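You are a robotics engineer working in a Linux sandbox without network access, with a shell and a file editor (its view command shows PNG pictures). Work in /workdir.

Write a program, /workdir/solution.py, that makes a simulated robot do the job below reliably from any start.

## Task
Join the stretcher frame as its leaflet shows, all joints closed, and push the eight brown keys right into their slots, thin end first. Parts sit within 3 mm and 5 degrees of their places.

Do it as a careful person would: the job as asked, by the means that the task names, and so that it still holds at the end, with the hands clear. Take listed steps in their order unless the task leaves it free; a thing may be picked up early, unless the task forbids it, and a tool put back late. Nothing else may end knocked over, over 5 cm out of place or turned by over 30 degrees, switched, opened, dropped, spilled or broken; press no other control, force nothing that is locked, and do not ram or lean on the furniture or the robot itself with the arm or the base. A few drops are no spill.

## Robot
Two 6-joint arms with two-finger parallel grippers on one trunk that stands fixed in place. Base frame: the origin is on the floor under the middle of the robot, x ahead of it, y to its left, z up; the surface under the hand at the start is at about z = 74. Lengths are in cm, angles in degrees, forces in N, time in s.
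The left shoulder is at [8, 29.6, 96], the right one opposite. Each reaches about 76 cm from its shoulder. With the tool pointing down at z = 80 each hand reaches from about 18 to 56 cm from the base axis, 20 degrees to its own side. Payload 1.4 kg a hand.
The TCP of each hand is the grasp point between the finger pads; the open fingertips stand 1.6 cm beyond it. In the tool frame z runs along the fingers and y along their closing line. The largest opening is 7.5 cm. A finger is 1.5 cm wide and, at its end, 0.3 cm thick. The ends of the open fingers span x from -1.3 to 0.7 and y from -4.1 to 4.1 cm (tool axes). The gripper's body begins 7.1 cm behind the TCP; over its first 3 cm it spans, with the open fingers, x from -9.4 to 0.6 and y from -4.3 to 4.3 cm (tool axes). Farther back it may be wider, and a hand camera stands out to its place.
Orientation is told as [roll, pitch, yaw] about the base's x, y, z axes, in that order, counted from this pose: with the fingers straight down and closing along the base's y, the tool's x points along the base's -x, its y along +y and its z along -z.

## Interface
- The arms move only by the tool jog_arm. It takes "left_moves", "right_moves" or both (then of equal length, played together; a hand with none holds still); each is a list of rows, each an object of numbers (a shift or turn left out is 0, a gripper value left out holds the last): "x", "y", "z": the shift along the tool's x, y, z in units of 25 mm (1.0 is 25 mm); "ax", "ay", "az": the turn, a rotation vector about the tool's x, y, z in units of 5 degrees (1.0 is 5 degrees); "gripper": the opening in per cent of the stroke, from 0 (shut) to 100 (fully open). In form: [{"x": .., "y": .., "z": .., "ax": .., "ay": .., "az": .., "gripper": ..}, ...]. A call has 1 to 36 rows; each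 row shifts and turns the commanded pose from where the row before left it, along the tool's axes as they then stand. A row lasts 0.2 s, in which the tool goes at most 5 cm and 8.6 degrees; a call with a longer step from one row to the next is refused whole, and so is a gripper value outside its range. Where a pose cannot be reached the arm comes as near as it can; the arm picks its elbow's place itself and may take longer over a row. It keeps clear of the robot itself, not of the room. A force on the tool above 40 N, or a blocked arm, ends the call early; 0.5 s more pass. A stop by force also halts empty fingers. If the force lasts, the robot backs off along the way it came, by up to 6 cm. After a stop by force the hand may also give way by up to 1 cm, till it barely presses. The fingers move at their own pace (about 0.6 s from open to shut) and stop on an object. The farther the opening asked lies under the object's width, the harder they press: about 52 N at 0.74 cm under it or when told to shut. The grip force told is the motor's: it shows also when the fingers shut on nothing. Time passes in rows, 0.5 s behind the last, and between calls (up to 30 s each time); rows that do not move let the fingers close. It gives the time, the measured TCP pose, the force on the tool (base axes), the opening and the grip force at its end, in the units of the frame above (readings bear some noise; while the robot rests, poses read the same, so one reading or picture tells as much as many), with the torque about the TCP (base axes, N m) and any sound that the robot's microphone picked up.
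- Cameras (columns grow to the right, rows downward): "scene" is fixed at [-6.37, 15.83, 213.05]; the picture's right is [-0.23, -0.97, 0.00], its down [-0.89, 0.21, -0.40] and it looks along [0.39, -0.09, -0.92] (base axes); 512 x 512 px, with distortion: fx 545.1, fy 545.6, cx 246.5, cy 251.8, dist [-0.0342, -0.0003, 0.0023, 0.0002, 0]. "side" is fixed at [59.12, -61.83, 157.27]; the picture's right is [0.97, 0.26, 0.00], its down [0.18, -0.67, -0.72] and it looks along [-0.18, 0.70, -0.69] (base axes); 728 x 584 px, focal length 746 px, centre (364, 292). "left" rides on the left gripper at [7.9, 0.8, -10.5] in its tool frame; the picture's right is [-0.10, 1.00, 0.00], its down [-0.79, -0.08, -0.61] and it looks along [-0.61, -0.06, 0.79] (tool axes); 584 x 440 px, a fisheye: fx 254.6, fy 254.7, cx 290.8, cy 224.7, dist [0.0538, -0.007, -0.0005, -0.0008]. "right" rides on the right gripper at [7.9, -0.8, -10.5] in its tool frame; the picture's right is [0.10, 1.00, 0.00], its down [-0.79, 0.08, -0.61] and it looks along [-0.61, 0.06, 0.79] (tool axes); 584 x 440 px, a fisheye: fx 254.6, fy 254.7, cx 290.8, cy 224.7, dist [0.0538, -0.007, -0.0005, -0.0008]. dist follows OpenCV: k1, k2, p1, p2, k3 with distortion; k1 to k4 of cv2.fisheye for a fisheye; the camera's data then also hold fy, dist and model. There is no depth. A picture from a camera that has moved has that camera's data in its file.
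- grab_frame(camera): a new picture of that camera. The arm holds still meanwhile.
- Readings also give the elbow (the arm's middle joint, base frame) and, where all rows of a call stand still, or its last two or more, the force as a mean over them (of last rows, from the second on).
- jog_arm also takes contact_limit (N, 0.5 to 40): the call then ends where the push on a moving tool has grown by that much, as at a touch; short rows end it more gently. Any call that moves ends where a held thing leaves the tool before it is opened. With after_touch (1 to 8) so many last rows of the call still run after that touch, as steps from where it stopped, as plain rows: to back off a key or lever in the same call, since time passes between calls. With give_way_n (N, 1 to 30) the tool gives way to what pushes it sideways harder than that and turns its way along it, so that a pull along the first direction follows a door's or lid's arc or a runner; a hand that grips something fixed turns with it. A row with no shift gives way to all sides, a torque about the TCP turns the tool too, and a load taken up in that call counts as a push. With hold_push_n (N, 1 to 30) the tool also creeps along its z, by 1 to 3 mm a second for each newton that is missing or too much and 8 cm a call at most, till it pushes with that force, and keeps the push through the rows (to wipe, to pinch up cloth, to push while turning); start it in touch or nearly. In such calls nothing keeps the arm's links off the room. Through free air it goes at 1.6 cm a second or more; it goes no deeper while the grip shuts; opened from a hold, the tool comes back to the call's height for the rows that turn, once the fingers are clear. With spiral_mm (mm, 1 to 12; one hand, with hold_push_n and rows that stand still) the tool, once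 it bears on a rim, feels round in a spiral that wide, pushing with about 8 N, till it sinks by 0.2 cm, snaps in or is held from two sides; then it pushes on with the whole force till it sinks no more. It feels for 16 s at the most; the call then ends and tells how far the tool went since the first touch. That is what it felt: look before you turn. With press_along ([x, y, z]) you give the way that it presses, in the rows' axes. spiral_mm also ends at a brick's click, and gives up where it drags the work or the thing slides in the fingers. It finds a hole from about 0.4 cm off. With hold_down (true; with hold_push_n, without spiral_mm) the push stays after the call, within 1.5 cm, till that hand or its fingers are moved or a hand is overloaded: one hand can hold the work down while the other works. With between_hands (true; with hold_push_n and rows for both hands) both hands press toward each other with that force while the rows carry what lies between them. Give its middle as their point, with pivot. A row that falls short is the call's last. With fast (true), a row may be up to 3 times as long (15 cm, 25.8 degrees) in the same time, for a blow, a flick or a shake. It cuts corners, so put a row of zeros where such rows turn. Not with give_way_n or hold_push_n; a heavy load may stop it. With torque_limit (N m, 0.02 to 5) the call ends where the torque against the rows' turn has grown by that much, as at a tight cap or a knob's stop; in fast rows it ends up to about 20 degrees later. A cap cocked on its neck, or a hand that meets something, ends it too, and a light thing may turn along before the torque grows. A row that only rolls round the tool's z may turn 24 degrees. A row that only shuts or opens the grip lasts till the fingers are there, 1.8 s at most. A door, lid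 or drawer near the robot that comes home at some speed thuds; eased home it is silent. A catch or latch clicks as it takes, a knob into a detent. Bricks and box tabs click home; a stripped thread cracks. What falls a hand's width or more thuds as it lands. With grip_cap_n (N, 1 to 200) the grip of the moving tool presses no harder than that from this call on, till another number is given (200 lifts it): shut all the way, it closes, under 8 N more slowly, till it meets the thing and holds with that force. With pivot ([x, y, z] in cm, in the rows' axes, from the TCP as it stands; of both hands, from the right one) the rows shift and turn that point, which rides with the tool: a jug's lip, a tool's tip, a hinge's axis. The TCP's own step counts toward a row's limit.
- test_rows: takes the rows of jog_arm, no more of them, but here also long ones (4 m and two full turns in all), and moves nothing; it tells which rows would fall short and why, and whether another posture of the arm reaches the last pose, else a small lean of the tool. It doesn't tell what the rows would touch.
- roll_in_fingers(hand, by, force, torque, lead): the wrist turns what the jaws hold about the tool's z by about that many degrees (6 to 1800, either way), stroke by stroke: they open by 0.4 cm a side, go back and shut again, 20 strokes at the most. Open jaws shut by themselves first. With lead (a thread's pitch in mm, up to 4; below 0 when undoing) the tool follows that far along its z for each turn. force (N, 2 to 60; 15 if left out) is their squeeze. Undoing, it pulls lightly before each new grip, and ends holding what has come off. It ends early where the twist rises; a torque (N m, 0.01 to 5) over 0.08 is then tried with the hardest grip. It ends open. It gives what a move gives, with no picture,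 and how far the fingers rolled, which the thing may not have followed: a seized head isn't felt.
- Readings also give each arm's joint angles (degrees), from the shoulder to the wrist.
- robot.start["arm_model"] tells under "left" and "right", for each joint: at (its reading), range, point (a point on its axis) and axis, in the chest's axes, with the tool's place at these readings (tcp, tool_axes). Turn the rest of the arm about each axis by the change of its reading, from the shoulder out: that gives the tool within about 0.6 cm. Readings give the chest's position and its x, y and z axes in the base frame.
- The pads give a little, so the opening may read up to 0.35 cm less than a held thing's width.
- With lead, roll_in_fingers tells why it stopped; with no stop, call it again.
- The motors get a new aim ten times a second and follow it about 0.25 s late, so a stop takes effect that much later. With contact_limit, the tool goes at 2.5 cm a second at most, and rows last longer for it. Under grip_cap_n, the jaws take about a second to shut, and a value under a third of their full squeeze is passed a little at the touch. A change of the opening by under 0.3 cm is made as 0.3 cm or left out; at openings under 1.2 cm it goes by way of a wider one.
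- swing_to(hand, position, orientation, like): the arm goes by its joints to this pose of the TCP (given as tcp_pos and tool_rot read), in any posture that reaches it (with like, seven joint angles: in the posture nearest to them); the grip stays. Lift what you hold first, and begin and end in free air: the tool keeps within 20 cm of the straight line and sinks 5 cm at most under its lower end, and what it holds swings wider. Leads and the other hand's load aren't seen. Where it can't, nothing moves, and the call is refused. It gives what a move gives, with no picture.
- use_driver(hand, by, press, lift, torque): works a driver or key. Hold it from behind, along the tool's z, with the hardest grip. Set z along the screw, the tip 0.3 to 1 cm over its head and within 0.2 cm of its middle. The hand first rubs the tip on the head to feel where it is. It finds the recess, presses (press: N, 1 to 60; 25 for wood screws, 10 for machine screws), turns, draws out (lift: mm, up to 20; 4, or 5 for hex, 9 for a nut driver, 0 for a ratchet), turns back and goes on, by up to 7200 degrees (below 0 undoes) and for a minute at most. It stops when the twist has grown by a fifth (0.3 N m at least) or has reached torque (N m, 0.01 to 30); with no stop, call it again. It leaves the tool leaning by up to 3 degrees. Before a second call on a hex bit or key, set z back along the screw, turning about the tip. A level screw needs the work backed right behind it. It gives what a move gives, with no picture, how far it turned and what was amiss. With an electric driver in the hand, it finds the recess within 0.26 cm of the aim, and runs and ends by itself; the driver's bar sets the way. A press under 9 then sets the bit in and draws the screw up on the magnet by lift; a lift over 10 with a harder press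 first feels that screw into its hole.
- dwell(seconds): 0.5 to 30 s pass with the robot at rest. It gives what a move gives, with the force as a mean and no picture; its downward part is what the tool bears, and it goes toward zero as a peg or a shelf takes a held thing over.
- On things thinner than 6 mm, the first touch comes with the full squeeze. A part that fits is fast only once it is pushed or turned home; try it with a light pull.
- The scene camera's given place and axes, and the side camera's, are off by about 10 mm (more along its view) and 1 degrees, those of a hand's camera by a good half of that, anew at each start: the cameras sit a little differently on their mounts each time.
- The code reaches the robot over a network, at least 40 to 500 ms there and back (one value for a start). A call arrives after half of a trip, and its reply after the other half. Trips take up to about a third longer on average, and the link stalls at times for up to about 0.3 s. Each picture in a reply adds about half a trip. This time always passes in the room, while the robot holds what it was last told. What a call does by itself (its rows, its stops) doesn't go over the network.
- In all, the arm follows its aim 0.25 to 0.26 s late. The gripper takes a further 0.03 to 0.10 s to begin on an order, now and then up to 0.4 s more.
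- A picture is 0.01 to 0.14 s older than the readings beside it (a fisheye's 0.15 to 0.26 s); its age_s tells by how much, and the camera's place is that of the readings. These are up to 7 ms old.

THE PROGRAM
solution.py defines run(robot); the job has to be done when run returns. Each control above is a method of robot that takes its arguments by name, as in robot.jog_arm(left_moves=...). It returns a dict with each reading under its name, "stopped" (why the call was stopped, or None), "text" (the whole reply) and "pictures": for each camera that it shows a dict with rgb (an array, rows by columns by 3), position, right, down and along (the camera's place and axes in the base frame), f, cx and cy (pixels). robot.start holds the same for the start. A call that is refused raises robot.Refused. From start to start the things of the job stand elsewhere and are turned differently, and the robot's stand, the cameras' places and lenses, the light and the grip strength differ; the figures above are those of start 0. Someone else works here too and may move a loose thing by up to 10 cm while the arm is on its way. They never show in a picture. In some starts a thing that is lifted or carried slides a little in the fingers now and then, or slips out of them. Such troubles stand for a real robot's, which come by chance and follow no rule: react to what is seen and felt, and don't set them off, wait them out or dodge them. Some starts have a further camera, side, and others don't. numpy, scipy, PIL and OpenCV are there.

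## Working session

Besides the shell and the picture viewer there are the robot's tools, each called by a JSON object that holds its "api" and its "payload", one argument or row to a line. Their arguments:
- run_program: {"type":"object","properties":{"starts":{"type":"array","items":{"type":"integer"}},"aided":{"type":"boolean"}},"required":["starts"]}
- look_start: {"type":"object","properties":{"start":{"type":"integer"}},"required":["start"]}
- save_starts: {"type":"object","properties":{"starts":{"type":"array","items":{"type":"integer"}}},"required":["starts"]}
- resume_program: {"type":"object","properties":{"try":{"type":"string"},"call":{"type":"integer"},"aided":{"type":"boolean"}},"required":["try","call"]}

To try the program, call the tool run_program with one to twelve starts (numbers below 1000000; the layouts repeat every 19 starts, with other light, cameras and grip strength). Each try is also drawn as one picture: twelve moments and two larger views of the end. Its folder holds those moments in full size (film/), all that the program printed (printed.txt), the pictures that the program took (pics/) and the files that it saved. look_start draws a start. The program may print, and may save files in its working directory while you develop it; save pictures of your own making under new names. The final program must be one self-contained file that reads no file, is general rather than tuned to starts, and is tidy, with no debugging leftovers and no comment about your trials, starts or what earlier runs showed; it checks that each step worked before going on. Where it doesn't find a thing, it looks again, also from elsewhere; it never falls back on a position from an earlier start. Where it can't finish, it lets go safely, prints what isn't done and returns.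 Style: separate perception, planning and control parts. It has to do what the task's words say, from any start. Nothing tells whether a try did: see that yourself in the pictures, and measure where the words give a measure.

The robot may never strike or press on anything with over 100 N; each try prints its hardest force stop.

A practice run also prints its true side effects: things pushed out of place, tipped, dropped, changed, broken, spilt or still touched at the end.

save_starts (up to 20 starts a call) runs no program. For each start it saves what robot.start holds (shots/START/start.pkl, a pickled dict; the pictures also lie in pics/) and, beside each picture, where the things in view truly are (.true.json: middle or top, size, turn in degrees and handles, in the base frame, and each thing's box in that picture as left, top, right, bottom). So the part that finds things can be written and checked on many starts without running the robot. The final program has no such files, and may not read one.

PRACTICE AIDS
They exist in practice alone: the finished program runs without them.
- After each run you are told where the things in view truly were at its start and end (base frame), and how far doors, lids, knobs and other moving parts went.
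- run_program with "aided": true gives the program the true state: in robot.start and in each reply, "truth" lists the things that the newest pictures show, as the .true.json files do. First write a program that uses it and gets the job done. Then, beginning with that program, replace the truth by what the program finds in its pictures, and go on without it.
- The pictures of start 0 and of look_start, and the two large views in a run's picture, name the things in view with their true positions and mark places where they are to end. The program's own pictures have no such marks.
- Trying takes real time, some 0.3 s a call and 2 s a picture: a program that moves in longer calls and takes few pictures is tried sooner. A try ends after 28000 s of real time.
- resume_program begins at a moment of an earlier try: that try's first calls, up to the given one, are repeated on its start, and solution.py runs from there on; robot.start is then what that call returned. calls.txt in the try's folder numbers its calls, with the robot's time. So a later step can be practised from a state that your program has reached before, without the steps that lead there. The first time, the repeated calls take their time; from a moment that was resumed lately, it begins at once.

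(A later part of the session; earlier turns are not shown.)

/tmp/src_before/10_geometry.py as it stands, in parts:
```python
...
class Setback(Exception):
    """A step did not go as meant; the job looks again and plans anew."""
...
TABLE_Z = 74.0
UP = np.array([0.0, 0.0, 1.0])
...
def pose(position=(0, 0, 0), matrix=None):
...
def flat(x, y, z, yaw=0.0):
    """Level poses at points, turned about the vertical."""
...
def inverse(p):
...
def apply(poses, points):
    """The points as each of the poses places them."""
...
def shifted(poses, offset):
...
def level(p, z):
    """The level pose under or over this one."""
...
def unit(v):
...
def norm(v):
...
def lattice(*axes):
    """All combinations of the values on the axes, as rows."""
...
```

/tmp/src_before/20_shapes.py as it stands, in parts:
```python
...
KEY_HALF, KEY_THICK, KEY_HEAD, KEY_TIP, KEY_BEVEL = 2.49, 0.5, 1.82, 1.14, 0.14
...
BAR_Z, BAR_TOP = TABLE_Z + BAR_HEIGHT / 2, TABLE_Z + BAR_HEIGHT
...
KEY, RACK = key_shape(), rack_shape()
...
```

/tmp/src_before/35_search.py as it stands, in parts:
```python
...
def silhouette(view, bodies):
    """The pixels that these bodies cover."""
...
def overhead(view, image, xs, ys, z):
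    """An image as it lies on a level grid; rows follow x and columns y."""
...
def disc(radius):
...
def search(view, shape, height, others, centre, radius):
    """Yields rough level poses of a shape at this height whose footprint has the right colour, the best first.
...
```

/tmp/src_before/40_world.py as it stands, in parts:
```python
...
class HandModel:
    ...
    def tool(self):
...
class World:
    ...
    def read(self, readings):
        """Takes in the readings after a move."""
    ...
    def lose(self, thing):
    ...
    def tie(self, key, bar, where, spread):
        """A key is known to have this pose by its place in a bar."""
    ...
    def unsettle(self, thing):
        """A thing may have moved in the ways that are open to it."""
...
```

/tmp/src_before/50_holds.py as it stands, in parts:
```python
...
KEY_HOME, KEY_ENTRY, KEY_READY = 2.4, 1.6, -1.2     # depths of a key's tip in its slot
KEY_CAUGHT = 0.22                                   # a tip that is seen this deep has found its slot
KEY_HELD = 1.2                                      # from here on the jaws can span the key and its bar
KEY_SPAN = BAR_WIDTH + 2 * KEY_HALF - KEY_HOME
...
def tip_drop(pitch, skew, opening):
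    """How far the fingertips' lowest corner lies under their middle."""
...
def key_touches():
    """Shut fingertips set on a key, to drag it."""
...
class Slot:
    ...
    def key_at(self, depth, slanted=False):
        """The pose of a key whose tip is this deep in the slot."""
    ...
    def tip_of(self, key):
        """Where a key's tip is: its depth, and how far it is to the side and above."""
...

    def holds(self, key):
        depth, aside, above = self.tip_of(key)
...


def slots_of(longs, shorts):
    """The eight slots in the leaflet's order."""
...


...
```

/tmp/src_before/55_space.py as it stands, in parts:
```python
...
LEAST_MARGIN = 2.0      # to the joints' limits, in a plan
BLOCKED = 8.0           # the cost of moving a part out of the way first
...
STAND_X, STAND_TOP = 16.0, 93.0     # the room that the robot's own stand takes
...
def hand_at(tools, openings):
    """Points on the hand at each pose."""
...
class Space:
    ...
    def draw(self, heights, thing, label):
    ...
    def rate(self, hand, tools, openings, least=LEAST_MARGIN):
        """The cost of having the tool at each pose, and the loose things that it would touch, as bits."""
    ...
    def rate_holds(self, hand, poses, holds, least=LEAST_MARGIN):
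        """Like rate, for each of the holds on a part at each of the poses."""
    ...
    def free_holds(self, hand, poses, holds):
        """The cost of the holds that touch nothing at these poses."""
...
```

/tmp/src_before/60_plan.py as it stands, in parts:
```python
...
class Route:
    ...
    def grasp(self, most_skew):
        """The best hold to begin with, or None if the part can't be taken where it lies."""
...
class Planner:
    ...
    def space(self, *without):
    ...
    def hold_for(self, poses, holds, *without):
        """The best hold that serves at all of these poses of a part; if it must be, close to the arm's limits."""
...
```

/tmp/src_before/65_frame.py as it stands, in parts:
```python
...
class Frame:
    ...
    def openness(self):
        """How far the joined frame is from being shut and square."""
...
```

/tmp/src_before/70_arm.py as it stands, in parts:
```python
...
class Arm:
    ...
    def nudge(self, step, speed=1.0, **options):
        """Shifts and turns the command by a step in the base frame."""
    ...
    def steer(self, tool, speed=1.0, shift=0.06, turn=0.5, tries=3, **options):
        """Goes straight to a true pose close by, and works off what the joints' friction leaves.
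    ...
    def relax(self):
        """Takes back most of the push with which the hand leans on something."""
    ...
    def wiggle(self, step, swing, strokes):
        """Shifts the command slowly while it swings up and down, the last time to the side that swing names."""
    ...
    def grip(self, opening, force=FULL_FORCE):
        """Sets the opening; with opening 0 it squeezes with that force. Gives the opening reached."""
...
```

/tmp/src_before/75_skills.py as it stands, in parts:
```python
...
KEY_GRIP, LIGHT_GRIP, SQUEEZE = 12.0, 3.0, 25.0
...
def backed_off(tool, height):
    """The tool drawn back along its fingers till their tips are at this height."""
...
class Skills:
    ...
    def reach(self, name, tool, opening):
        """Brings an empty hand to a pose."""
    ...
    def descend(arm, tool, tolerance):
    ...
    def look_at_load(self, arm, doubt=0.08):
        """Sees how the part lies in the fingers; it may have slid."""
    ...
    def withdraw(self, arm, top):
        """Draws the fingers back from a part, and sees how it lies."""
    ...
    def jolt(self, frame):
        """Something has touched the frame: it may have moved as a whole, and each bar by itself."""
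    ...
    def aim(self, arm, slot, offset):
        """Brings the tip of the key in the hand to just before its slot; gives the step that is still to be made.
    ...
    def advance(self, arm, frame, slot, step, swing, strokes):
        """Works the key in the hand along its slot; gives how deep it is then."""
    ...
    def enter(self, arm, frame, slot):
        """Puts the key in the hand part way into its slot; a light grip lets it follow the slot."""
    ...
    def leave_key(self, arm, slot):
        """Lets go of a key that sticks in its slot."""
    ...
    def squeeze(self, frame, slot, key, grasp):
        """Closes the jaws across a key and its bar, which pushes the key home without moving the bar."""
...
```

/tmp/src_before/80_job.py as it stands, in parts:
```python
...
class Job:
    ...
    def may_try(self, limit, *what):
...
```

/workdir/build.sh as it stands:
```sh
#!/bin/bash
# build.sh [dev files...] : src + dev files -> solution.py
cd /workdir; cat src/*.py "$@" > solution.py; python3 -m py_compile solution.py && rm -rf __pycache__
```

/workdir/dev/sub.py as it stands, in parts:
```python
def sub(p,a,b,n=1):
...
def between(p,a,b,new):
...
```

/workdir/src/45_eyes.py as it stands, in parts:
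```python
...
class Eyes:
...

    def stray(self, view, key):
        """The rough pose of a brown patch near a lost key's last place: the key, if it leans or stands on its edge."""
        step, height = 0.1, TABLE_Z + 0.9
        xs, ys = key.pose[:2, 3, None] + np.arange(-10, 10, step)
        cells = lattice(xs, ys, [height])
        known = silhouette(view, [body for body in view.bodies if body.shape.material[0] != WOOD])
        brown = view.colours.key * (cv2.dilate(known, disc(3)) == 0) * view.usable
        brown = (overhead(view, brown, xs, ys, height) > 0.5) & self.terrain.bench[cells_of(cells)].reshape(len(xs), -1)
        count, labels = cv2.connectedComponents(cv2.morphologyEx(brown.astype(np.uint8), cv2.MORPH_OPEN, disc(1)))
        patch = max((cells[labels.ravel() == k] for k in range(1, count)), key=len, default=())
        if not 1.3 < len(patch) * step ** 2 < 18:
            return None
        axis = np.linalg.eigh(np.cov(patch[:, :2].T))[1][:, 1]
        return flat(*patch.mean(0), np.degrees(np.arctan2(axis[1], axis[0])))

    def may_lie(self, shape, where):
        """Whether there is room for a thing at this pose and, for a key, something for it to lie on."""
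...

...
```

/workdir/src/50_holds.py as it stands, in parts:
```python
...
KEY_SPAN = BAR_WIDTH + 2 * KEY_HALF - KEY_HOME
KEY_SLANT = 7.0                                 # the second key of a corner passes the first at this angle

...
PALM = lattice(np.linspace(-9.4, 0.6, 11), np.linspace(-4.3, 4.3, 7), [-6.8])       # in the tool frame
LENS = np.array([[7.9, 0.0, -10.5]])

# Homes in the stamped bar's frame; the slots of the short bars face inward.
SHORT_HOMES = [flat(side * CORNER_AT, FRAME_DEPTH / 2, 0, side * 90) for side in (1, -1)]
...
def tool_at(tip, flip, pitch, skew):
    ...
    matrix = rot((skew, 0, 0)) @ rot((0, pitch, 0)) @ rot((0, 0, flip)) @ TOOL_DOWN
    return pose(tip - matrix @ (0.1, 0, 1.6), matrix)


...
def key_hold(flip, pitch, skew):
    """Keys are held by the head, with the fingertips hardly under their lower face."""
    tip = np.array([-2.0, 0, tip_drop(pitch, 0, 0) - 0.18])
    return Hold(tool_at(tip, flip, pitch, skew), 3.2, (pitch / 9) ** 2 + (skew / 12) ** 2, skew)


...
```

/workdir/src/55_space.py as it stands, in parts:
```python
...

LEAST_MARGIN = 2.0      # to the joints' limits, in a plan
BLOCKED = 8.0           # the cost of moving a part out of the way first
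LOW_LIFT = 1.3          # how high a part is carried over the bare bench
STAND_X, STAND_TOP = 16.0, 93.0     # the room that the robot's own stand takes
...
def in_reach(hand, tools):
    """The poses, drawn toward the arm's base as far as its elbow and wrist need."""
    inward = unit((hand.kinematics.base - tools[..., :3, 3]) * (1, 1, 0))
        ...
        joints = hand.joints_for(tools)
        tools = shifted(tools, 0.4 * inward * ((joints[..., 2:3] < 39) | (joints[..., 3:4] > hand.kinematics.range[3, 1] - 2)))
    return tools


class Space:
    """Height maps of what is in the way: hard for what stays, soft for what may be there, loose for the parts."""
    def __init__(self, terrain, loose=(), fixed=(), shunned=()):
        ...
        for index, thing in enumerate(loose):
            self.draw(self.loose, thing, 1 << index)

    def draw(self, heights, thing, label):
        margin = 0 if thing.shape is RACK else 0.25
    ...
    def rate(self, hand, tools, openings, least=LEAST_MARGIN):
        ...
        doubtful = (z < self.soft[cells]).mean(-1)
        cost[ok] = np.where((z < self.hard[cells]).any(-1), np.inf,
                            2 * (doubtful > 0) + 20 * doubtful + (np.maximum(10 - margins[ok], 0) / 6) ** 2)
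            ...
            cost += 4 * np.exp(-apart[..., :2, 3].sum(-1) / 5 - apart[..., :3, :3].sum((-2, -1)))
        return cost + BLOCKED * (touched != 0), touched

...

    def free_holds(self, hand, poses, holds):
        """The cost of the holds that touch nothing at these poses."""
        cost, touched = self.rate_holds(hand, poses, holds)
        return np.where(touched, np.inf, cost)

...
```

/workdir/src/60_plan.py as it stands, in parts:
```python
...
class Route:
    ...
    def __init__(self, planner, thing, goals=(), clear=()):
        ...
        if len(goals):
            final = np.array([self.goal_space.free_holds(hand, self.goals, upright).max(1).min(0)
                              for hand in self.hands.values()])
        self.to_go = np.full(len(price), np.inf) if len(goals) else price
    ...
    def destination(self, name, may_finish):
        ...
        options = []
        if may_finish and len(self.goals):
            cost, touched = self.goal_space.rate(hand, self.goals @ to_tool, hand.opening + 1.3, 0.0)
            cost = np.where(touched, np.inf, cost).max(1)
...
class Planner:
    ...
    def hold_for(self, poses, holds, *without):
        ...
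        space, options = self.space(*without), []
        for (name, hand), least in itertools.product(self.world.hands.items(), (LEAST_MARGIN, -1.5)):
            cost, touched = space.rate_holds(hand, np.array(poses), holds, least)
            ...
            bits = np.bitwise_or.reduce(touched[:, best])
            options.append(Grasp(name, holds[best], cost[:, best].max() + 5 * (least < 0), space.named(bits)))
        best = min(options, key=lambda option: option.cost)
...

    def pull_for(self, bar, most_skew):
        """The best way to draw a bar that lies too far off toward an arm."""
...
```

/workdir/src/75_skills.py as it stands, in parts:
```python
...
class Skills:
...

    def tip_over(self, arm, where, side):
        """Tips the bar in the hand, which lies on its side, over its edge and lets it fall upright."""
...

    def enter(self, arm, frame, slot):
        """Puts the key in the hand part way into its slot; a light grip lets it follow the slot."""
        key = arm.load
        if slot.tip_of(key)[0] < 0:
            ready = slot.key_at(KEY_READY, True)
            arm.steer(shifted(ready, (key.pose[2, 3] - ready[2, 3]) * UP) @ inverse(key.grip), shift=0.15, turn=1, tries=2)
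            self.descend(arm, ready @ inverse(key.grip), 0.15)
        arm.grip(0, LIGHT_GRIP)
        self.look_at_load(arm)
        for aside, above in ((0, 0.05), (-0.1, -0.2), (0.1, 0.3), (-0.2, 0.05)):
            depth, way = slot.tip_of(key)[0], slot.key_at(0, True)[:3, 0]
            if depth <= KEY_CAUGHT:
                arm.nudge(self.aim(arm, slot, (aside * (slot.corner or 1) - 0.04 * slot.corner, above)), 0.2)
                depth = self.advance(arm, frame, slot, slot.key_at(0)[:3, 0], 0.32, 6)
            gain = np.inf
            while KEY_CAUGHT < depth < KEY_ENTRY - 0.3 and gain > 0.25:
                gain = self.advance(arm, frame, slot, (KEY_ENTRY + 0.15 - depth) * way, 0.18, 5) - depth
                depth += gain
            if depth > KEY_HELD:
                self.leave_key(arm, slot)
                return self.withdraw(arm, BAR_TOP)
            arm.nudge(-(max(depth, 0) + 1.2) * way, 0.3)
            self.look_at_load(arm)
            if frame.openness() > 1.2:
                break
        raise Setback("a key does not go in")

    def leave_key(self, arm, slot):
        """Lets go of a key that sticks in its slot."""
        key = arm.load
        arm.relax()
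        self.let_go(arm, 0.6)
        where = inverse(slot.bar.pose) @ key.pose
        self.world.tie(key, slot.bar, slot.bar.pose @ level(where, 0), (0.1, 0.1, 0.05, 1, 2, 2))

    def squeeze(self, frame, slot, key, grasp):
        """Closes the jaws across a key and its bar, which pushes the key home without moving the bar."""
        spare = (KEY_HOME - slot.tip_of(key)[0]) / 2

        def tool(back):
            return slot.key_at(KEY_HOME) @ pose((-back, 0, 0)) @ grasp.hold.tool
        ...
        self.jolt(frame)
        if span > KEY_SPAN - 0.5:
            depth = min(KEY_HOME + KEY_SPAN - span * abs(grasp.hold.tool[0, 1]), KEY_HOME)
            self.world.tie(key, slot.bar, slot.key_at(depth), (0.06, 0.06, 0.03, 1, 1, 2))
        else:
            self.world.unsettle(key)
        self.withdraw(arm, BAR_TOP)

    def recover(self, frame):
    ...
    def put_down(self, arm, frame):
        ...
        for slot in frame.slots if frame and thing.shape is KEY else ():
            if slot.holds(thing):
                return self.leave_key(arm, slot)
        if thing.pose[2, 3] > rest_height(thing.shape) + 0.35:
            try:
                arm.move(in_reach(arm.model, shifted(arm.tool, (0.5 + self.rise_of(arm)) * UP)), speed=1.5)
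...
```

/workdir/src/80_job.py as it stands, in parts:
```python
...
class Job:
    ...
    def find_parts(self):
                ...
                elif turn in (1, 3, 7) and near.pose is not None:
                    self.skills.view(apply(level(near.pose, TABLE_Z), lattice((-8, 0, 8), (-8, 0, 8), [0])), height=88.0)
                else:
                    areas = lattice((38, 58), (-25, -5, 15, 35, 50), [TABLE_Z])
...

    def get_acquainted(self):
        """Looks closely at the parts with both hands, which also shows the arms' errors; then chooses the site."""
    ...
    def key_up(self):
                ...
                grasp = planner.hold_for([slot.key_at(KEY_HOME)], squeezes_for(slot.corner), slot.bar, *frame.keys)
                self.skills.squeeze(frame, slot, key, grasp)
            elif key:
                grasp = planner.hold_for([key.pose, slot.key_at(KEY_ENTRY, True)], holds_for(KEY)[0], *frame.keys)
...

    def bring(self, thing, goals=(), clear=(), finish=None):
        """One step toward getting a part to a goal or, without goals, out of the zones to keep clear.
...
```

```bash
cd /workdir && cat > /tmp/e.py <<'EOF'
exec(open('/workdir/dev/sub.py').read())
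# 1: daring holds
sub('55','''LEAST_MARGIN = 2.0      # to the joints' limits, in a plan
''','''LEAST_MARGIN = 2.0      # to the joints' limits, in a plan
DARING = -1.5           # the margin of a last resort, which also passes things more closely
''')
sub('55','''            self.draw(self.loose, thing, 1 << index)
''','''            self.draw(self.loose, thing, 1 << index)
        self.tight = cv2.erode(self.hard, disc(1))
''')
sub('55','''        cost[ok] = np.where((z < self.hard[cells]).any(-1), np.inf,''','''        cost[ok] = np.where((z < (self.tight if least == DARING else self.hard)[cells]).any(-1), np.inf,''')
sub('55','''        return cost + BLOCKED * (touched != 0), touched''','''        return cost + BLOCKED * (touched != 0) + 10 * (least == DARING), touched''')
sub('55','''    def free_holds(self, hand, poses, holds):
        """The cost of the holds that touch nothing at these poses."""
        cost, touched = self.rate_holds(hand, poses, holds)''','''    def free_holds(self, hand, poses, holds, least=LEAST_MARGIN):
        """The cost of the holds that touch nothing at these poses."""
        cost, touched = self.rate_holds(hand, poses, holds, least)''')
sub('60','''            final = np.array([self.goal_space.free_holds(hand, self.goals, upright).max(1).min(0)
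                              for hand in self.hands.values()])''','''            final = np.min([[self.goal_space.free_holds(hand, self.goals, upright, least).max(1).min(0)
                             for hand in self.hands.values()] for least in (LEAST_MARGIN, DARING)], 0)''')
sub('60','''        if may_finish and len(self.goals):
            cost, touched = self.goal_space.rate(hand, self.goals @ to_tool, hand.opening + 1.3, 0.0)''','''        for least in (0.0, DARING) if may_finish and len(self.goals) else ():
            cost, touched = self.goal_space.rate(hand, self.goals @ to_tool, hand.opening + 1.3, least)''')
sub('60','(LEAST_MARGIN, -1.5)):','(LEAST_MARGIN, DARING)):')
sub('60','cost[:, best].max() + 5 * (least < 0), space','cost[:, best].max(), space')
# 2: the stand
sub('55','''    """The poses, drawn toward the arm's base as far as its elbow and wrist need."""''','''    """The poses, drawn toward the arm's base as far as its elbow and wrist need, and kept off the robot's stand."""''')
sub('55','''hand.kinematics.range[3, 1] - 2)))
    return tools
''','''hand.kinematics.range[3, 1] - 2)))
    points = hand_at(tools, hand.opening)
    nearest = np.where(points[..., 2] < STAND_TOP, points[..., 0], np.inf).min(-1)
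    return shifted(tools, np.maximum(STAND_X - nearest, 0)[..., None] * (1, 0, 0))
''')
# 3: key entry
between('50','    def holds(self, key):','def slots_of','''    def tilt_of(self, key):
        """How far a key is pitched against the slot."""
        return abs(np.degrees(np.arcsin(key.pose[:3, 0] @ self.bar.pose[:3, 2])))

    def meets(self, key):
        """Whether a key's tip is at the slot's mouth or beyond it."""
        depth, aside, above = self.tip_of(key)
        return -0.5 < depth < KEY_HOME + 0.7 and abs(aside) < 1.2 and abs(above) < 0.9

    def holds(self, key):
        """Whether a key is so far in the slot that it stays there by itself."""
        depth, aside, above = self.tip_of(key)
        in_line = abs(aside - 0.2 * self.corner) < 0.45 and abs(above) < 0.45 and self.tilt_of(key) < 7
        return KEY_HELD < depth < KEY_HOME + 0.7 and in_line


''')
EOF
python3 /tmp/e.py; cat dev/sub.py; sed -n '/^class Slot/,/^def slots_of/p' src/50_holds.py; grep -n "def unsettle" -A14 src/40_world.py; grep -n "def lose" -A14 src/40_world.py; grep -n "^KEY\b\|^KEY_\|^KEY =" -A2 src/20_shapes.py
```

```text
def sub(p,a,b,n=1):
    import glob
    p=glob.glob('/workdir/src/'+p+'*')[0];s=open(p).read();assert s.count(a)>=1,('MISSING',a);assert n!=1 or s.count(a)==1,('MANY',a);open(p,'w').write(s.replace(a,b))
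def between(p,a,b,new):
    import glob
    p=glob.glob('/workdir/src/'+p+'*')[0];s=open(p).read();i=s.index(a);j=s.index(b,i) if b else len(s);open(p,'w').write(s[:i]+new+s[j:])
class Slot:
    """A key slot. corner is the side, in the key's frame, on which the corner's first key stands (0: it is the first)."""

    def __init__(self, bar, at):
        self.bar, self.at = bar, at
        self.corner = np.sign(at) if bar.shape is SHORT else 0

    def key_at(self, depth, slanted=False):
        """The pose of a key whose tip is this deep in the slot."""
        tip = flat(self.at, BAR_WIDTH / 2 - depth, 0, -90 + slanted * self.corner * KEY_SLANT)
        return self.bar.pose @ tip @ pose((-KEY_HALF, 0, 0))

    def tip_of(self, key):
        """Where a key's tip is: its depth, and how far it is to the side and above."""
        return apply(inverse(self.key_at(0)) @ key.pose, (KEY_HALF, 0, 0)) - (KEY_HALF, 0, 0)

    def tilt_of(self, key):
        """How far a key is pitched against the slot."""
        return abs(np.degrees(np.arcsin(key.pose[:3, 0] @ self.bar.pose[:3, 2])))

    def meets(self, key):
        """Whether a key's tip is at the slot's mouth or beyond it."""
        depth, aside, above = self.tip_of(key)
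        return -0.5 < depth < KEY_HOME + 0.7 and abs(aside) < 1.2 and abs(above) < 0.9

    def holds(self, key):
        """Whether a key is so far in the slot that it stays there by itself."""
        depth, aside, above = self.tip_of(key)
        in_line = abs(aside - 0.2 * self.corner) < 0.45 and abs(above) < 0.45 and self.tilt_of(key) < 7
        return KEY_HELD < depth < KEY_HOME + 0.7 and in_line


def slots_of(longs, shorts):
348:    def unsettle(self, thing):
349-        """A thing may have moved in the ways that are open to it."""
350-        if thing.holder:
351-            self.loosen([thing], (0.4, 0.04, 0.4, 0.4, 3, 3 if thing.shape is KEY else 0.4), thing.holder.tool)
352-        elif thing.host:
353-            self.loosen([thing], (0.4, 0.1, 0.02, 0.3, 1, 3), thing.pose)
354-        else:
355-            self.loosen([thing], (0.5, 0.5, 0, 0, 0, 4))
356-
357-    @staticmethod
358-    def least_share(view, thing, wary):
359-        """How much of a thing's outline must be found for the fit to count; a bar that has slid still fits in part."""
360-        if not view.hand:
361-            return 0.35
362-        return 0.75 if wary and thing.holder and thing.shape is not KEY else 0.55
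214:    def lose(self, thing):
215-        thing.tumbled |= thing.holder is not None and thing.shape is not KEY
216-        self.detach(thing)
217-        thing.lost = True
218-
219-    def tie(self, key, bar, where, spread):
220-        """A key is known to have this pose by its place in a bar."""
221-        self.put(key, where, np.zeros(6))
222-        key.host, key.grip = bar, inverse(bar.pose) @ where
223-        self.loosen([key], spread, where)
224-
225-    def loosen(self, things, spread, frame=None):
226-        """The things may have moved together by this spread, told in a frame (else about their middle)."""
227-        if frame is None:
228-            frame = pose(np.mean([t.pose[:3, 3] for t in things], 0))
13:KEY_HALF, KEY_THICK, KEY_HEAD, KEY_TIP, KEY_BEVEL = 2.49, 0.5, 1.82, 1.14, 0.14
14-RACK_HALF, RACK_PLATE, RACK_TOP = (11.0, 7.5), 0.4, 1.62
15-RAIL_AT, RAIL_WIDTH, RAIL_HALF = 4.0, 2.52, 10.5
--
121:KEY, RACK = key_shape(), rack_shape()
122-ROLLED = {shape: on_its_side(shape) for shape in (LONG, SHORT, BRACE)}
123-
```

```bash
cd /workdir && grep -h "tip \[" runs/032_start*/log.txt | python3 -c "
import sys,re,numpy as np
R=[]
for l in sys.stdin:
    m=re.search(r'tip \[([^\]]*)\]',l);t=list(map(float,m.group(1).split()))
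    p=re.search(r'held \S+ \[[^|]*\|([^\]]*)\]',l);e=list(map(float,p.group(1).split()))
    R.append(t+e[:2])
R=np.array(R);d=R[R[:,0]>1.2];print(len(d));print(np.percentile(d,[0,1,5,50,95,99,100],axis=0).round(2))
d=R[(R[:,0]>.22)&(R[:,0]<1.2)];print(len(d));print(np.percentile(d,[0,1,5,50,95,99,100],axis=0).round(2))
"; sed -n 1,60p src/20_shapes.py | head -75
```

```text
95
[[ 1.35 -0.28 -0.32 -0.9  -9.8 ]
 [ 1.36 -0.24 -0.27 -0.9  -2.94]
 [ 1.46 -0.2  -0.16 -0.3  -1.7 ]
 [ 1.68  0.01  0.05  0.1  -0.2 ]
 [ 1.8   0.22  0.19  0.63  1.73]
 [ 1.82  0.29  0.27  0.95  3.21]
 [ 1.84  0.37  0.54  1.7   3.4 ]]
106
[[  0.26  -0.2   -0.55  -1.5  -10.  ]
 [  0.33  -0.19  -0.43  -1.3   -8.66]
 [  0.47  -0.14  -0.14  -0.6   -1.95]
 [  0.62   0.01   0.1    0.    -0.3 ]
 [  0.82   0.2    0.27   0.5    1.27]
 [  1.06   0.3    0.55   0.89   3.39]
 [  1.12   0.3    0.62   1.6    3.8 ]]
# ======================================================================================
# Perception: shapes of the parts
# ======================================================================================

BENCH, WOOD, WOOD_SIDE, BROWN, HOLE, FINGER, UNKNOWN = range(7)

BAR_HEIGHT, BAR_WIDTH, BRACE_WIDTH = 3.4, 3.2, 2.6
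LONG_HALF, SHORT_HALF, TENON_LENGTH = 20.0, 6.8, 2.2
TENON_WIDTH, TENON_HEIGHT, CHAMFER = 2.2, 1.0, 0.2
CORNER_AT = LONG_HALF - BAR_WIDTH / 2
LONG_SLOT_AT, SHORT_SLOT_AT = 13.2, 3.2
MORTISE_DARK, SLOT_DARK = (2.28, 1.0), (1.54, 0.53)      # the part of each opening that looks dark
KEY_HALF, KEY_THICK, KEY_HEAD, KEY_TIP, KEY_BEVEL = 2.49, 0.5, 1.82, 1.14, 0.14
RACK_HALF, RACK_PLATE, RACK_TOP = (11.0, 7.5), 0.4, 1.62
RAIL_AT, RAIL_WIDTH, RAIL_HALF = 4.0, 2.52, 10.5
BAR_Z, BAR_TOP = TABLE_Z + BAR_HEIGHT / 2, TABLE_Z + BAR_HEIGHT
# Sections of a finger: tool z, from x, to x, inner and outer face counted from the pad.
FINGER_SECTIONS = ((-5.2, -6.55, 0.82, 0.37, 2.32), (-1.12, -2.8, 0.75, 0.05, 0.72),
                   (1.6, -0.52, 0.7, 0.0, 0.28))

BLOCK_FACES = ((0, 1, 3, 2), (4, 5, 7, 6), (0, 1, 5, 4), (2, 3, 7, 6), (0, 2, 6, 4), (1, 3, 7, 5))
BLOCK_EDGES = [(tuple(sorted(set(f) & set(g))), (i, j))
               for (i, f), (j, g) in itertools.combinations(enumerate(BLOCK_FACES), 2)
               if len(set(f) & set(g)) == 2]


def loft(sections):
    """Convex blocks between rectangles (x, y0, y1, z0, z1) that follow each other along x."""
    rings = [[(x, y, z) for y in (y0, y1) for z in (z0, z1)] for x, y0, y1, z0, z1 in sections]
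    return [np.array(a + b, float) for a, b in zip(rings, rings[1:])]


def box(x0, x1, y0, y1, z0, z1):
    return loft([(x0, y0, y1, z0, z1), (x1, y0, y1, z0, z1)])


def taper(sections):
    """Like loft, for centred rectangles (x, width, height)."""
    return loft([(x, -w / 2, w / 2, -h / 2, h / 2) for x, w, h in sections])


class Shape:
    """Convex blocks with a material each, and points along their edges."""

    def __init__(self, groups, spacing=0.2, kind=None):
        self.kind = kind or self        # the upright shape, if this one is a bar that lies on its side
        self.corners = np.array([b for blocks, _ in groups for b in blocks])
        self.material = np.array([m for blocks, m in groups for _ in blocks])
        quads = self.corners[:, np.array(BLOCK_FACES)]
        normal = unit(np.cross(quads[:, :, 2] - quads[:, :, 0], quads[:, :, 3] - quads[:, :, 1]))
        outward = quads.mean(2) - self.corners.mean(1)[:, None]
        self.normal = normal * np.sign((normal * outward).sum(-1, keepdims=True))
        self.offset = (self.normal * quads.mean(2)).sum(-1)
        rows = []
        for block, corners in enumerate(self.corners):
            for (a, b), faces in BLOCK_EDGES:
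                length = norm(corners[b] - corners[a])
                count = int(round(length / spacing))
                rows += [(block, a, b, *faces, k, (k + 0.5) / count) for k in range(count)]
        rows = np.array(rows)
```

```bash
cd /workdir && cat > /tmp/e.py <<'EOF'
exec(open('/workdir/dev/sub.py').read())
between('75','    def enter(self, arm, frame, slot):','    def leave_key','''    def enter(self, arm, frame, slot):
        """Puts the key in the hand part way into its slot, and leaves it there."""
        key = arm.load
        if slot.tip_of(key)[0] < 0:
            ready = slot.key_at(KEY_READY, True)
            arm.steer(shifted(ready, (key.pose[2, 3] - ready[2, 3]) * UP) @ inverse(key.grip), shift=0.15, turn=1, tries=2)
            self.descend(arm, ready @ inverse(key.grip), 0.15)
        arm.grip(0, LIGHT_GRIP)
        self.look_at_load(arm)
        for aside, above in ((0, 0.05), (-0.1, -0.2), (0.1, 0.3), (-0.2, 0.05)):
            if norm(apply(inverse(key.grip), FINGERTIPS) - KEY_PINCH) > 0.55 or slot.tilt_of(key) > 4.5:
                raise Setback("the key has shifted in the fingers")
            if slot.tip_of(key)[0] <= KEY_CAUGHT:
                self.seek(arm, frame, slot, (aside * (slot.corner or 1) - 0.04 * slot.corner, above))
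            self.follow_slot(arm, frame, slot)
            if slot.holds(key):
                self.leave_key(arm, slot)
                return self.withdraw(arm, BAR_TOP)
            self.draw_out(arm, slot)
            if frame.openness() > 1.2:
                break
        raise Setback("a key does not go in")

    def seek(self, arm, frame, slot, offset):
        """Feels for a slot's mouth with the tip of the key in the hand."""
        arm.nudge(self.aim(arm, slot, offset), 0.2)
        self.advance(arm, frame, slot, slot.key_at(0)[:3, 0], 0.32, 6)

    def follow_slot(self, arm, frame, slot):
        """Works a key that has found its slot on, for as long as it gains; a light grip lets it follow the slot."""
        key, gain = arm.load, np.inf
        depth, _, above = slot.tip_of(key)
        while KEY_CAUGHT < depth < KEY_ENTRY - 0.3 and gain > 0.25:
            lower = above - 0.07 - np.clip(above - 0.07, -0.15, 0.15)
            step = (KEY_ENTRY + 0.15 - depth) * slot.key_at(0, True)[:3, 0] - lower * UP
            gain = self.advance(arm, frame, slot, step, 0.18, 5) - depth
            depth, _, above = slot.tip_of(key)

    def draw_out(self, arm, slot):
        """Works the key in the hand back, till its tip is clear of the slot."""
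        for _ in range(3):
            if slot.meets(arm.load):
                depth = slot.tip_of(arm.load)[0]
                arm.relax()
                arm.wiggle(-(depth + 1.1) * slot.key_at(0, True)[:3, 0], 0.15 * (depth > KEY_CAUGHT), 3)
                self.look_at_load(arm)

''')
sub('75','''            if slot.holds(thing):
                return self.leave_key(arm, slot)
''','''            if slot.holds(thing):
                return self.leave_key(arm, slot)
            self.draw_out(arm, slot)
''')
sub('75','''        if span > KEY_SPAN - 0.5:
            depth = min(KEY_HOME + KEY_SPAN - span * abs(grasp.hold.tool[0, 1]), KEY_HOME)
            self.world.tie(key, slot.bar, slot.key_at(depth), (0.06, 0.06, 0.03, 1, 1, 2))
        else:
            self.world.unsettle(key)
        self.withdraw(arm, BAR_TOP)
''','''        if span > KEY_SPAN - 0.5:
            depth = min(KEY_HOME + KEY_SPAN - span * abs(grasp.hold.tool[0, 1]), KEY_HOME)
            self.world.tie(key, slot.bar, slot.key_at(depth), (0.06, 0.06, 0.03, 1, 1, 2))
        else:
            self.world.lose(key)
        self.withdraw(arm, BAR_TOP)
''')
sub('50','''KEY_SLANT = 7.0 ''','''KEY_PINCH = np.array([-2.0, 0, -0.18])          # where the fingertips hold a key
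KEY_SLANT = 7.0 ''')
sub('50','''LENS = np.array([[7.9, 0.0, -10.5]])
''','''LENS = np.array([[7.9, 0.0, -10.5]])
FINGERTIPS = np.array([0.1, 0, 1.6])
''')
sub('50','matrix @ (0.1, 0, 1.6), matrix','matrix @ FINGERTIPS, matrix')
sub('50','''    tip = np.array([-2.0, 0, tip_drop(pitch, 0, 0) - 0.18])
''','''    tip = KEY_PINCH + tip_drop(pitch, 0, 0) * UP
''')
EOF
python3 /tmp/e.py; sed -n 150,232p src/40_world.py; grep -h "held k" runs/032_start*/log.txt | python3 -c "
import sys,re,numpy as np
from scipy.spatial.transform import Rotation as Ro
R=[]
for l in sys.stdin:
    p=re.search(r'grip \[([^|]*)\|([^\]]*)\]',l);t=np.array(list(map(float,p.group(1).split())));e=list(map(float,p.group(2).split()))
    M=Ro.from_euler('xyz',e,degrees=True).as_matrix();q=M.T@(np.array([.1,0,1.6])-t)
    if 'tip [' in l: R.append([*q,np.linalg.norm(q-[-2,0,-.18])])
print(len(R));print(np.percentile(R,[0,1,5,50,95,99,100],axis=0).round(2))"
```

```text
                joints = np.array(readings[name + "_joint angles"])[hand.kinematics.used]
            hand.reading, hand.opening = reading, readings[name + "_grip_width"]
            hand.follow(joints)
        self.carry()

    def carry(self):
        for thing in self.things:
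            if thing.grip is not None:
                thing.pose = thing.base @ thing.grip

    def shift(self, things, step):
        for thing in things:
            thing.pose = shifted(thing.pose, step)
        self.carry()

    def through_hand(self, hand, point):
        """How the state moves a frame that rides on a tool."""
        rows = np.zeros((6, len(self.covariance)))
        rows[:, hand.state] = lever(point - hand.tool[:3, 3]) @ hand.effects(hand.reading, hand.joints)
        return rows

    def through_base(self, thing):
        """How the state moves a thing by moving what it rides in."""
        if thing.holder:
            return self.through_hand(thing.holder, thing.pose[:3, 3])
        return lever(thing.pose[:3, 3] - thing.host.pose[:3, 3]) @ self.dependence(thing.host)

    def dependence(self, thing):
        """How the state moves a thing."""
        if thing.grip is None:
            return np.eye(len(self.covariance))[thing.state]
        rows = self.through_base(thing)
        rows[:, thing.state] = both(thing.base[:3, :3])
        return rows

    def deviation(self, thing):
        rows = self.dependence(thing)
        return np.sqrt(np.diag(rows @ self.covariance @ rows.T))

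    def restate(self, thing, rows):
        change = np.eye(len(self.covariance))
        change[thing.state] = rows
        self.covariance = change @ self.covariance @ change.T

    def attach(self, thing, hand=None, bar=None):
        """From now on the thing moves with the hand, or with the bar."""
        rows = self.dependence(thing)
        thing.holder, thing.host = hand, bar
        self.restate(thing, both(thing.base[:3, :3].T) @ (rows - self.through_base(thing)))
        thing.grip = inverse(thing.base) @ thing.pose

    def seat(self, thing, spread):
        """The pads have closed on a thing: they centre it between them and turn it parallel to them."""
        grip = thing.grip
        middle = apply(grip, apply(inverse(grip), (0, 0, 1)) * (1, 0, 0))
        turn = np.degrees(np.cross(grip[:3, 1], (0, np.sign(grip[1, 1]), 0)))
        thing.grip = pose(middle * (1, 0, 1), rot(turn)) @ pose(-middle) @ grip
        self.carry()
        self.loosen([thing], spread + np.abs(np.r_[middle * (0, 0.3, 0), 0.3 * turn]), thing.holder.tool)

    def detach(self, thing):
        self.restate(thing, self.dependence(thing))
        thing.holder = thing.host = thing.grip = None

    def lose(self, thing):
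        thing.tumbled |= thing.holder is not None and thing.shape is not KEY
        self.detach(thing)
        thing.lost = True

    def tie(self, key, bar, where, spread):
        """A key is known to have this pose by its place in a bar."""
        self.put(key, where, np.zeros(6))
        key.host, key.grip = bar, inverse(bar.pose) @ where
        self.loosen([key], spread, where)

    def loosen(self, things, spread, frame=None):
        """The things may have moved together by this spread, told in a frame (else about their middle)."""
        if frame is None:
            frame = pose(np.mean([t.pose[:3, 3] for t in things], 0))
        effect = np.zeros((len(self.covariance), 6))
        for thing in things:
            axes = np.eye(3) if thing.grip is None else thing.base[:3, :3].T
            effect[thing.state] = both(axes) @ lever(thing.pose[:3, 3] - frame[:3, 3]) @ both(frame[:3, :3])
661
[[-2.64 -0.08 -0.78  0.01]
 [-2.32 -0.06 -0.45  0.02]
 [-2.15 -0.04 -0.35  0.05]
 [-2.01 -0.   -0.09  0.14]
 [-1.81  0.06  0.12  0.36]
 [-1.67  0.08  0.18  0.55]
 [-1.57  0.09  0.25  0.88]]
```

```bash
cd /workdir && cat > /tmp/e.py <<'EOF'
exec(open('/workdir/dev/sub.py').read())
sub('75','''        if span > KEY_SPAN - 0.5:
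            depth = min(KEY_HOME + KEY_SPAN - span * abs(grasp.hold.tool[0, 1]), KEY_HOME)
            self.world.tie(key, slot.bar, slot.key_at(depth), (0.06, 0.06, 0.03, 1, 1, 2))
        else:
            self.world.lose(key)
        self.withdraw(arm, BAR_TOP)
''','''        met = span > KEY_SPAN - 0.5
        if met:
            depth = min(KEY_HOME + KEY_SPAN - span * abs(grasp.hold.tool[0, 1]), KEY_HOME)
            self.world.tie(key, slot.bar, slot.key_at(depth), (0.06, 0.06, 0.03, 1, 1, 2))
        else:
            self.world.unsettle(key)
        self.withdraw(arm, BAR_TOP)
        return met
''')
sub('75','''        """Closes the jaws across a key and its bar, which pushes the key home without moving the bar."""''','''        """Closes the jaws across a key and its bar, which pushes the key home; tells whether they met the key."""''')
sub('80','''                self.skills.squeeze(frame, slot, key, grasp)
''','''                if not self.skills.squeeze(frame, slot, key, grasp):
                    self.doubt_key(slot, key)
''')
sub('80','''    def bring(self, thing''','''    def doubt_key(self, slot, key):
        """The jaws have missed a key that was left in its slot: it is looked for there once, then elsewhere."""
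        if self.may_try(1, "missed", key, slot.bar, slot.at):
            self.skills.view(key.pose[None, :3, 3], unit(UP + slot.bar.pose[:3, 1]))
        else:
            self.world.lose(key)

    def bring(self, thing''')
sub('80','''                    self.skills.view(apply(level(near.pose, TABLE_Z), lattice((-8, 0, 8), (-8, 0, 8), [0])), height=88.0)
''','''                    around = apply(level(near.pose, TABLE_Z), lattice((-8, 0, 8), (-8, 0, 8), [0]))
                    view = self.skills.view(around, height=88.0)
                    if thing.lost and thing.shape is KEY and near is thing and turn > 1:
                        self.topple(thing, self.eyes.stray(view, thing))
''')
sub('80','''    def get_acquainted(self):''','''    def topple(self, key, stray):
        """Makes a key that leans or stands on its edge lie flat, so that it can be found and taken."""
        if stray is not None and self.may_try(5, "topple", key):
            key.pose, self.checked = stray, False
            self.tries["find", key] = 2
            self.skills.rake(self.frame, *self.planner.rake_for(stray))

    def get_acquainted(self):''')
sub('60','''    def pull_for(self, bar, most_skew):''','''    def rake_for(self, stray):
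        """A hold and a way for the fingertips that lead across a stray key toward free space."""
        room, options = self.space().room(), []
        for angle in range(0, 360, 30):
            across = (stray @ flat(0, 0, 0, angle))[:3, 0]
            way = shifted(np.tile(level(stray, TABLE_Z + 0.45), (4, 1, 1)), np.outer((-2, -0.5, 1, 2.5), across))
            with contextlib.suppress(Setback):
                grasp = self.hold_for(way, key_touches())
                beyond = min(room[cells_of(stray[:3, 3] + 4 * across)], 3)
                options.append((grasp.cost + 4 * abs(across @ stray[:3, 0]) - beyond, grasp, way))
        if not options:
            raise Setback("a key can't be reached where it lies")
        return min(options, key=lambda option: option[0])[1:]

    def pull_for(self, bar, most_skew):''')
sub('75','''    def tip_over(self, arm, where, side):''','''    def rake(self, frame, grasp, way):
        """Sweeps the shut fingertips low over the bench; the next sweep will go another way."""
        start, *_, end = way @ grasp.hold.tool
        arm = self.reach(grasp.name, backed_off(start, BAR_TOP + 1.5), 0.0)
        self.planner.shunned.append((arm.model, start))
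        self.descend(arm, start, 0.15)
        arm.nudge((end - start)[:3, 3], 0.5)
        if frame:
            self.jolt(frame)
        self.withdraw(arm, BAR_TOP)

    def tip_over(self, arm, where, side):''')
between('45','    def stray(self, view, key):','    def may_lie','''    def stray(self, view, key):
        """The rough pose of a brown patch near a lost key's last place: the key, if it leans or stands on its edge."""
        step, height = 0.1, TABLE_Z + 0.9
        xs, ys = key.pose[:2, 3, None] + np.arange(-10, 10, step)
        cells = lattice(xs, ys, [height])
        brown = view.colours.key * (cv2.dilate(silhouette(view, view.bodies), disc(3)) == 0) * view.usable
        brown = (overhead(view, brown, xs, ys, height) > 0.5) & self.terrain.bench[cells_of(cells)].reshape(len(xs), -1)
        count, labels = cv2.connectedComponents(cv2.morphologyEx(brown.astype(np.uint8), cv2.MORPH_OPEN, disc(2)))
        options = []
        for patch in (cells[labels.ravel() == k] for k in range(1, count)):
            axis = np.linalg.eigh(np.cov(patch[:, :2].T))[1][:, 1]
            if len(patch) * step ** 2 > 1.3 and np.ptp(patch[:, :2] @ axis) < 3 * KEY_HALF:
                options.append(flat(*patch.mean(0), np.degrees(np.arctan2(axis[1], axis[0]))))
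        return min(options, key=lambda where: norm((where - key.pose)[:2, 3]), default=None)

''')
EOF
python3 /tmp/e.py; ./build.sh; python3 /tmp/a.py
```

```text
032_start3 1049 [39.16 34.10 75.74|-0.1 0.6 85.9] -> [39.10 33.74 74.90|0.0 0.0 87.7]
032_start3 1051 [39.16 34.10 75.74|-0.1 0.6 85.9] -> None
032_start3 1055 [39.16 34.10 75.74|-0.1 0.6 85.9] -> None
032_start3 1064 [39.16 34.10 75.74|-0.1 0.6 85.9] -> [39.51 33.71 74.90|0.0 0.0 94.0]
032_start3 1135 [39.12 36.38 75.71|0.0 -0.0 80.0] -> None
032_start3 1135 [39.16 34.10 75.74|-0.1 0.6 85.9] -> None
032_start3 1137 [39.12 36.38 75.71|0.0 -0.0 80.0] -> [38.54 33.61 74.90|0.0 0.0 60.6]
032_start3 1137 [39.16 34.10 75.74|-0.1 0.6 85.9] -> [38.54 33.61 74.90|0.0 0.0 60.5]
032_start3 1141 [39.12 36.38 75.71|0.0 -0.0 80.0] -> None
032_start3 1141 [39.16 34.10 75.74|-0.1 0.6 85.9] -> None
032_start3 864 [39.20 3.75 75.70|-0.0 -0.0 -80.7] -> [39.20 7.19 74.90|0.0 0.0 89.2]
032_start3 868 [39.20 3.75 75.70|-0.0 -0.0 -80.7] -> [39.07 6.95 74.90|0.0 0.0 95.1]
032_start3 878 [39.20 3.75 75.70|-0.0 -0.0 -80.7] -> [39.16 7.04 74.90|0.0 0.0 94.9]
032_start3 1018 [39.20 3.75 75.70|-0.0 -0.0 -80.7] -> [38.91 9.43 74.90|0.0 0.0 99.1]
032_start3 1018 [37.86 6.70 74.25|-0.0 -0.0 -88.0] -> [38.91 9.42 74.90|0.0 0.0 99.2]
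031_start13 1435 [58.59 -34.26 74.65|0.1 -0.2 51.4] -> None
031_start13 1437 [58.59 -34.26 74.65|0.1 -0.2 51.4] -> None
031_start13 1441 [58.59 -34.26 74.65|0.1 -0.2 51.4] -> None
031_start13 1447 [58.59 -34.26 74.65|0.1 -0.2 51.4] -> None
031_start13 1451 [58.59 -34.26 74.65|0.1 -0.2 51.4] -> None
031_start13 1453 [58.59 -34.26 74.65|0.1 -0.2 51.4] -> None
```

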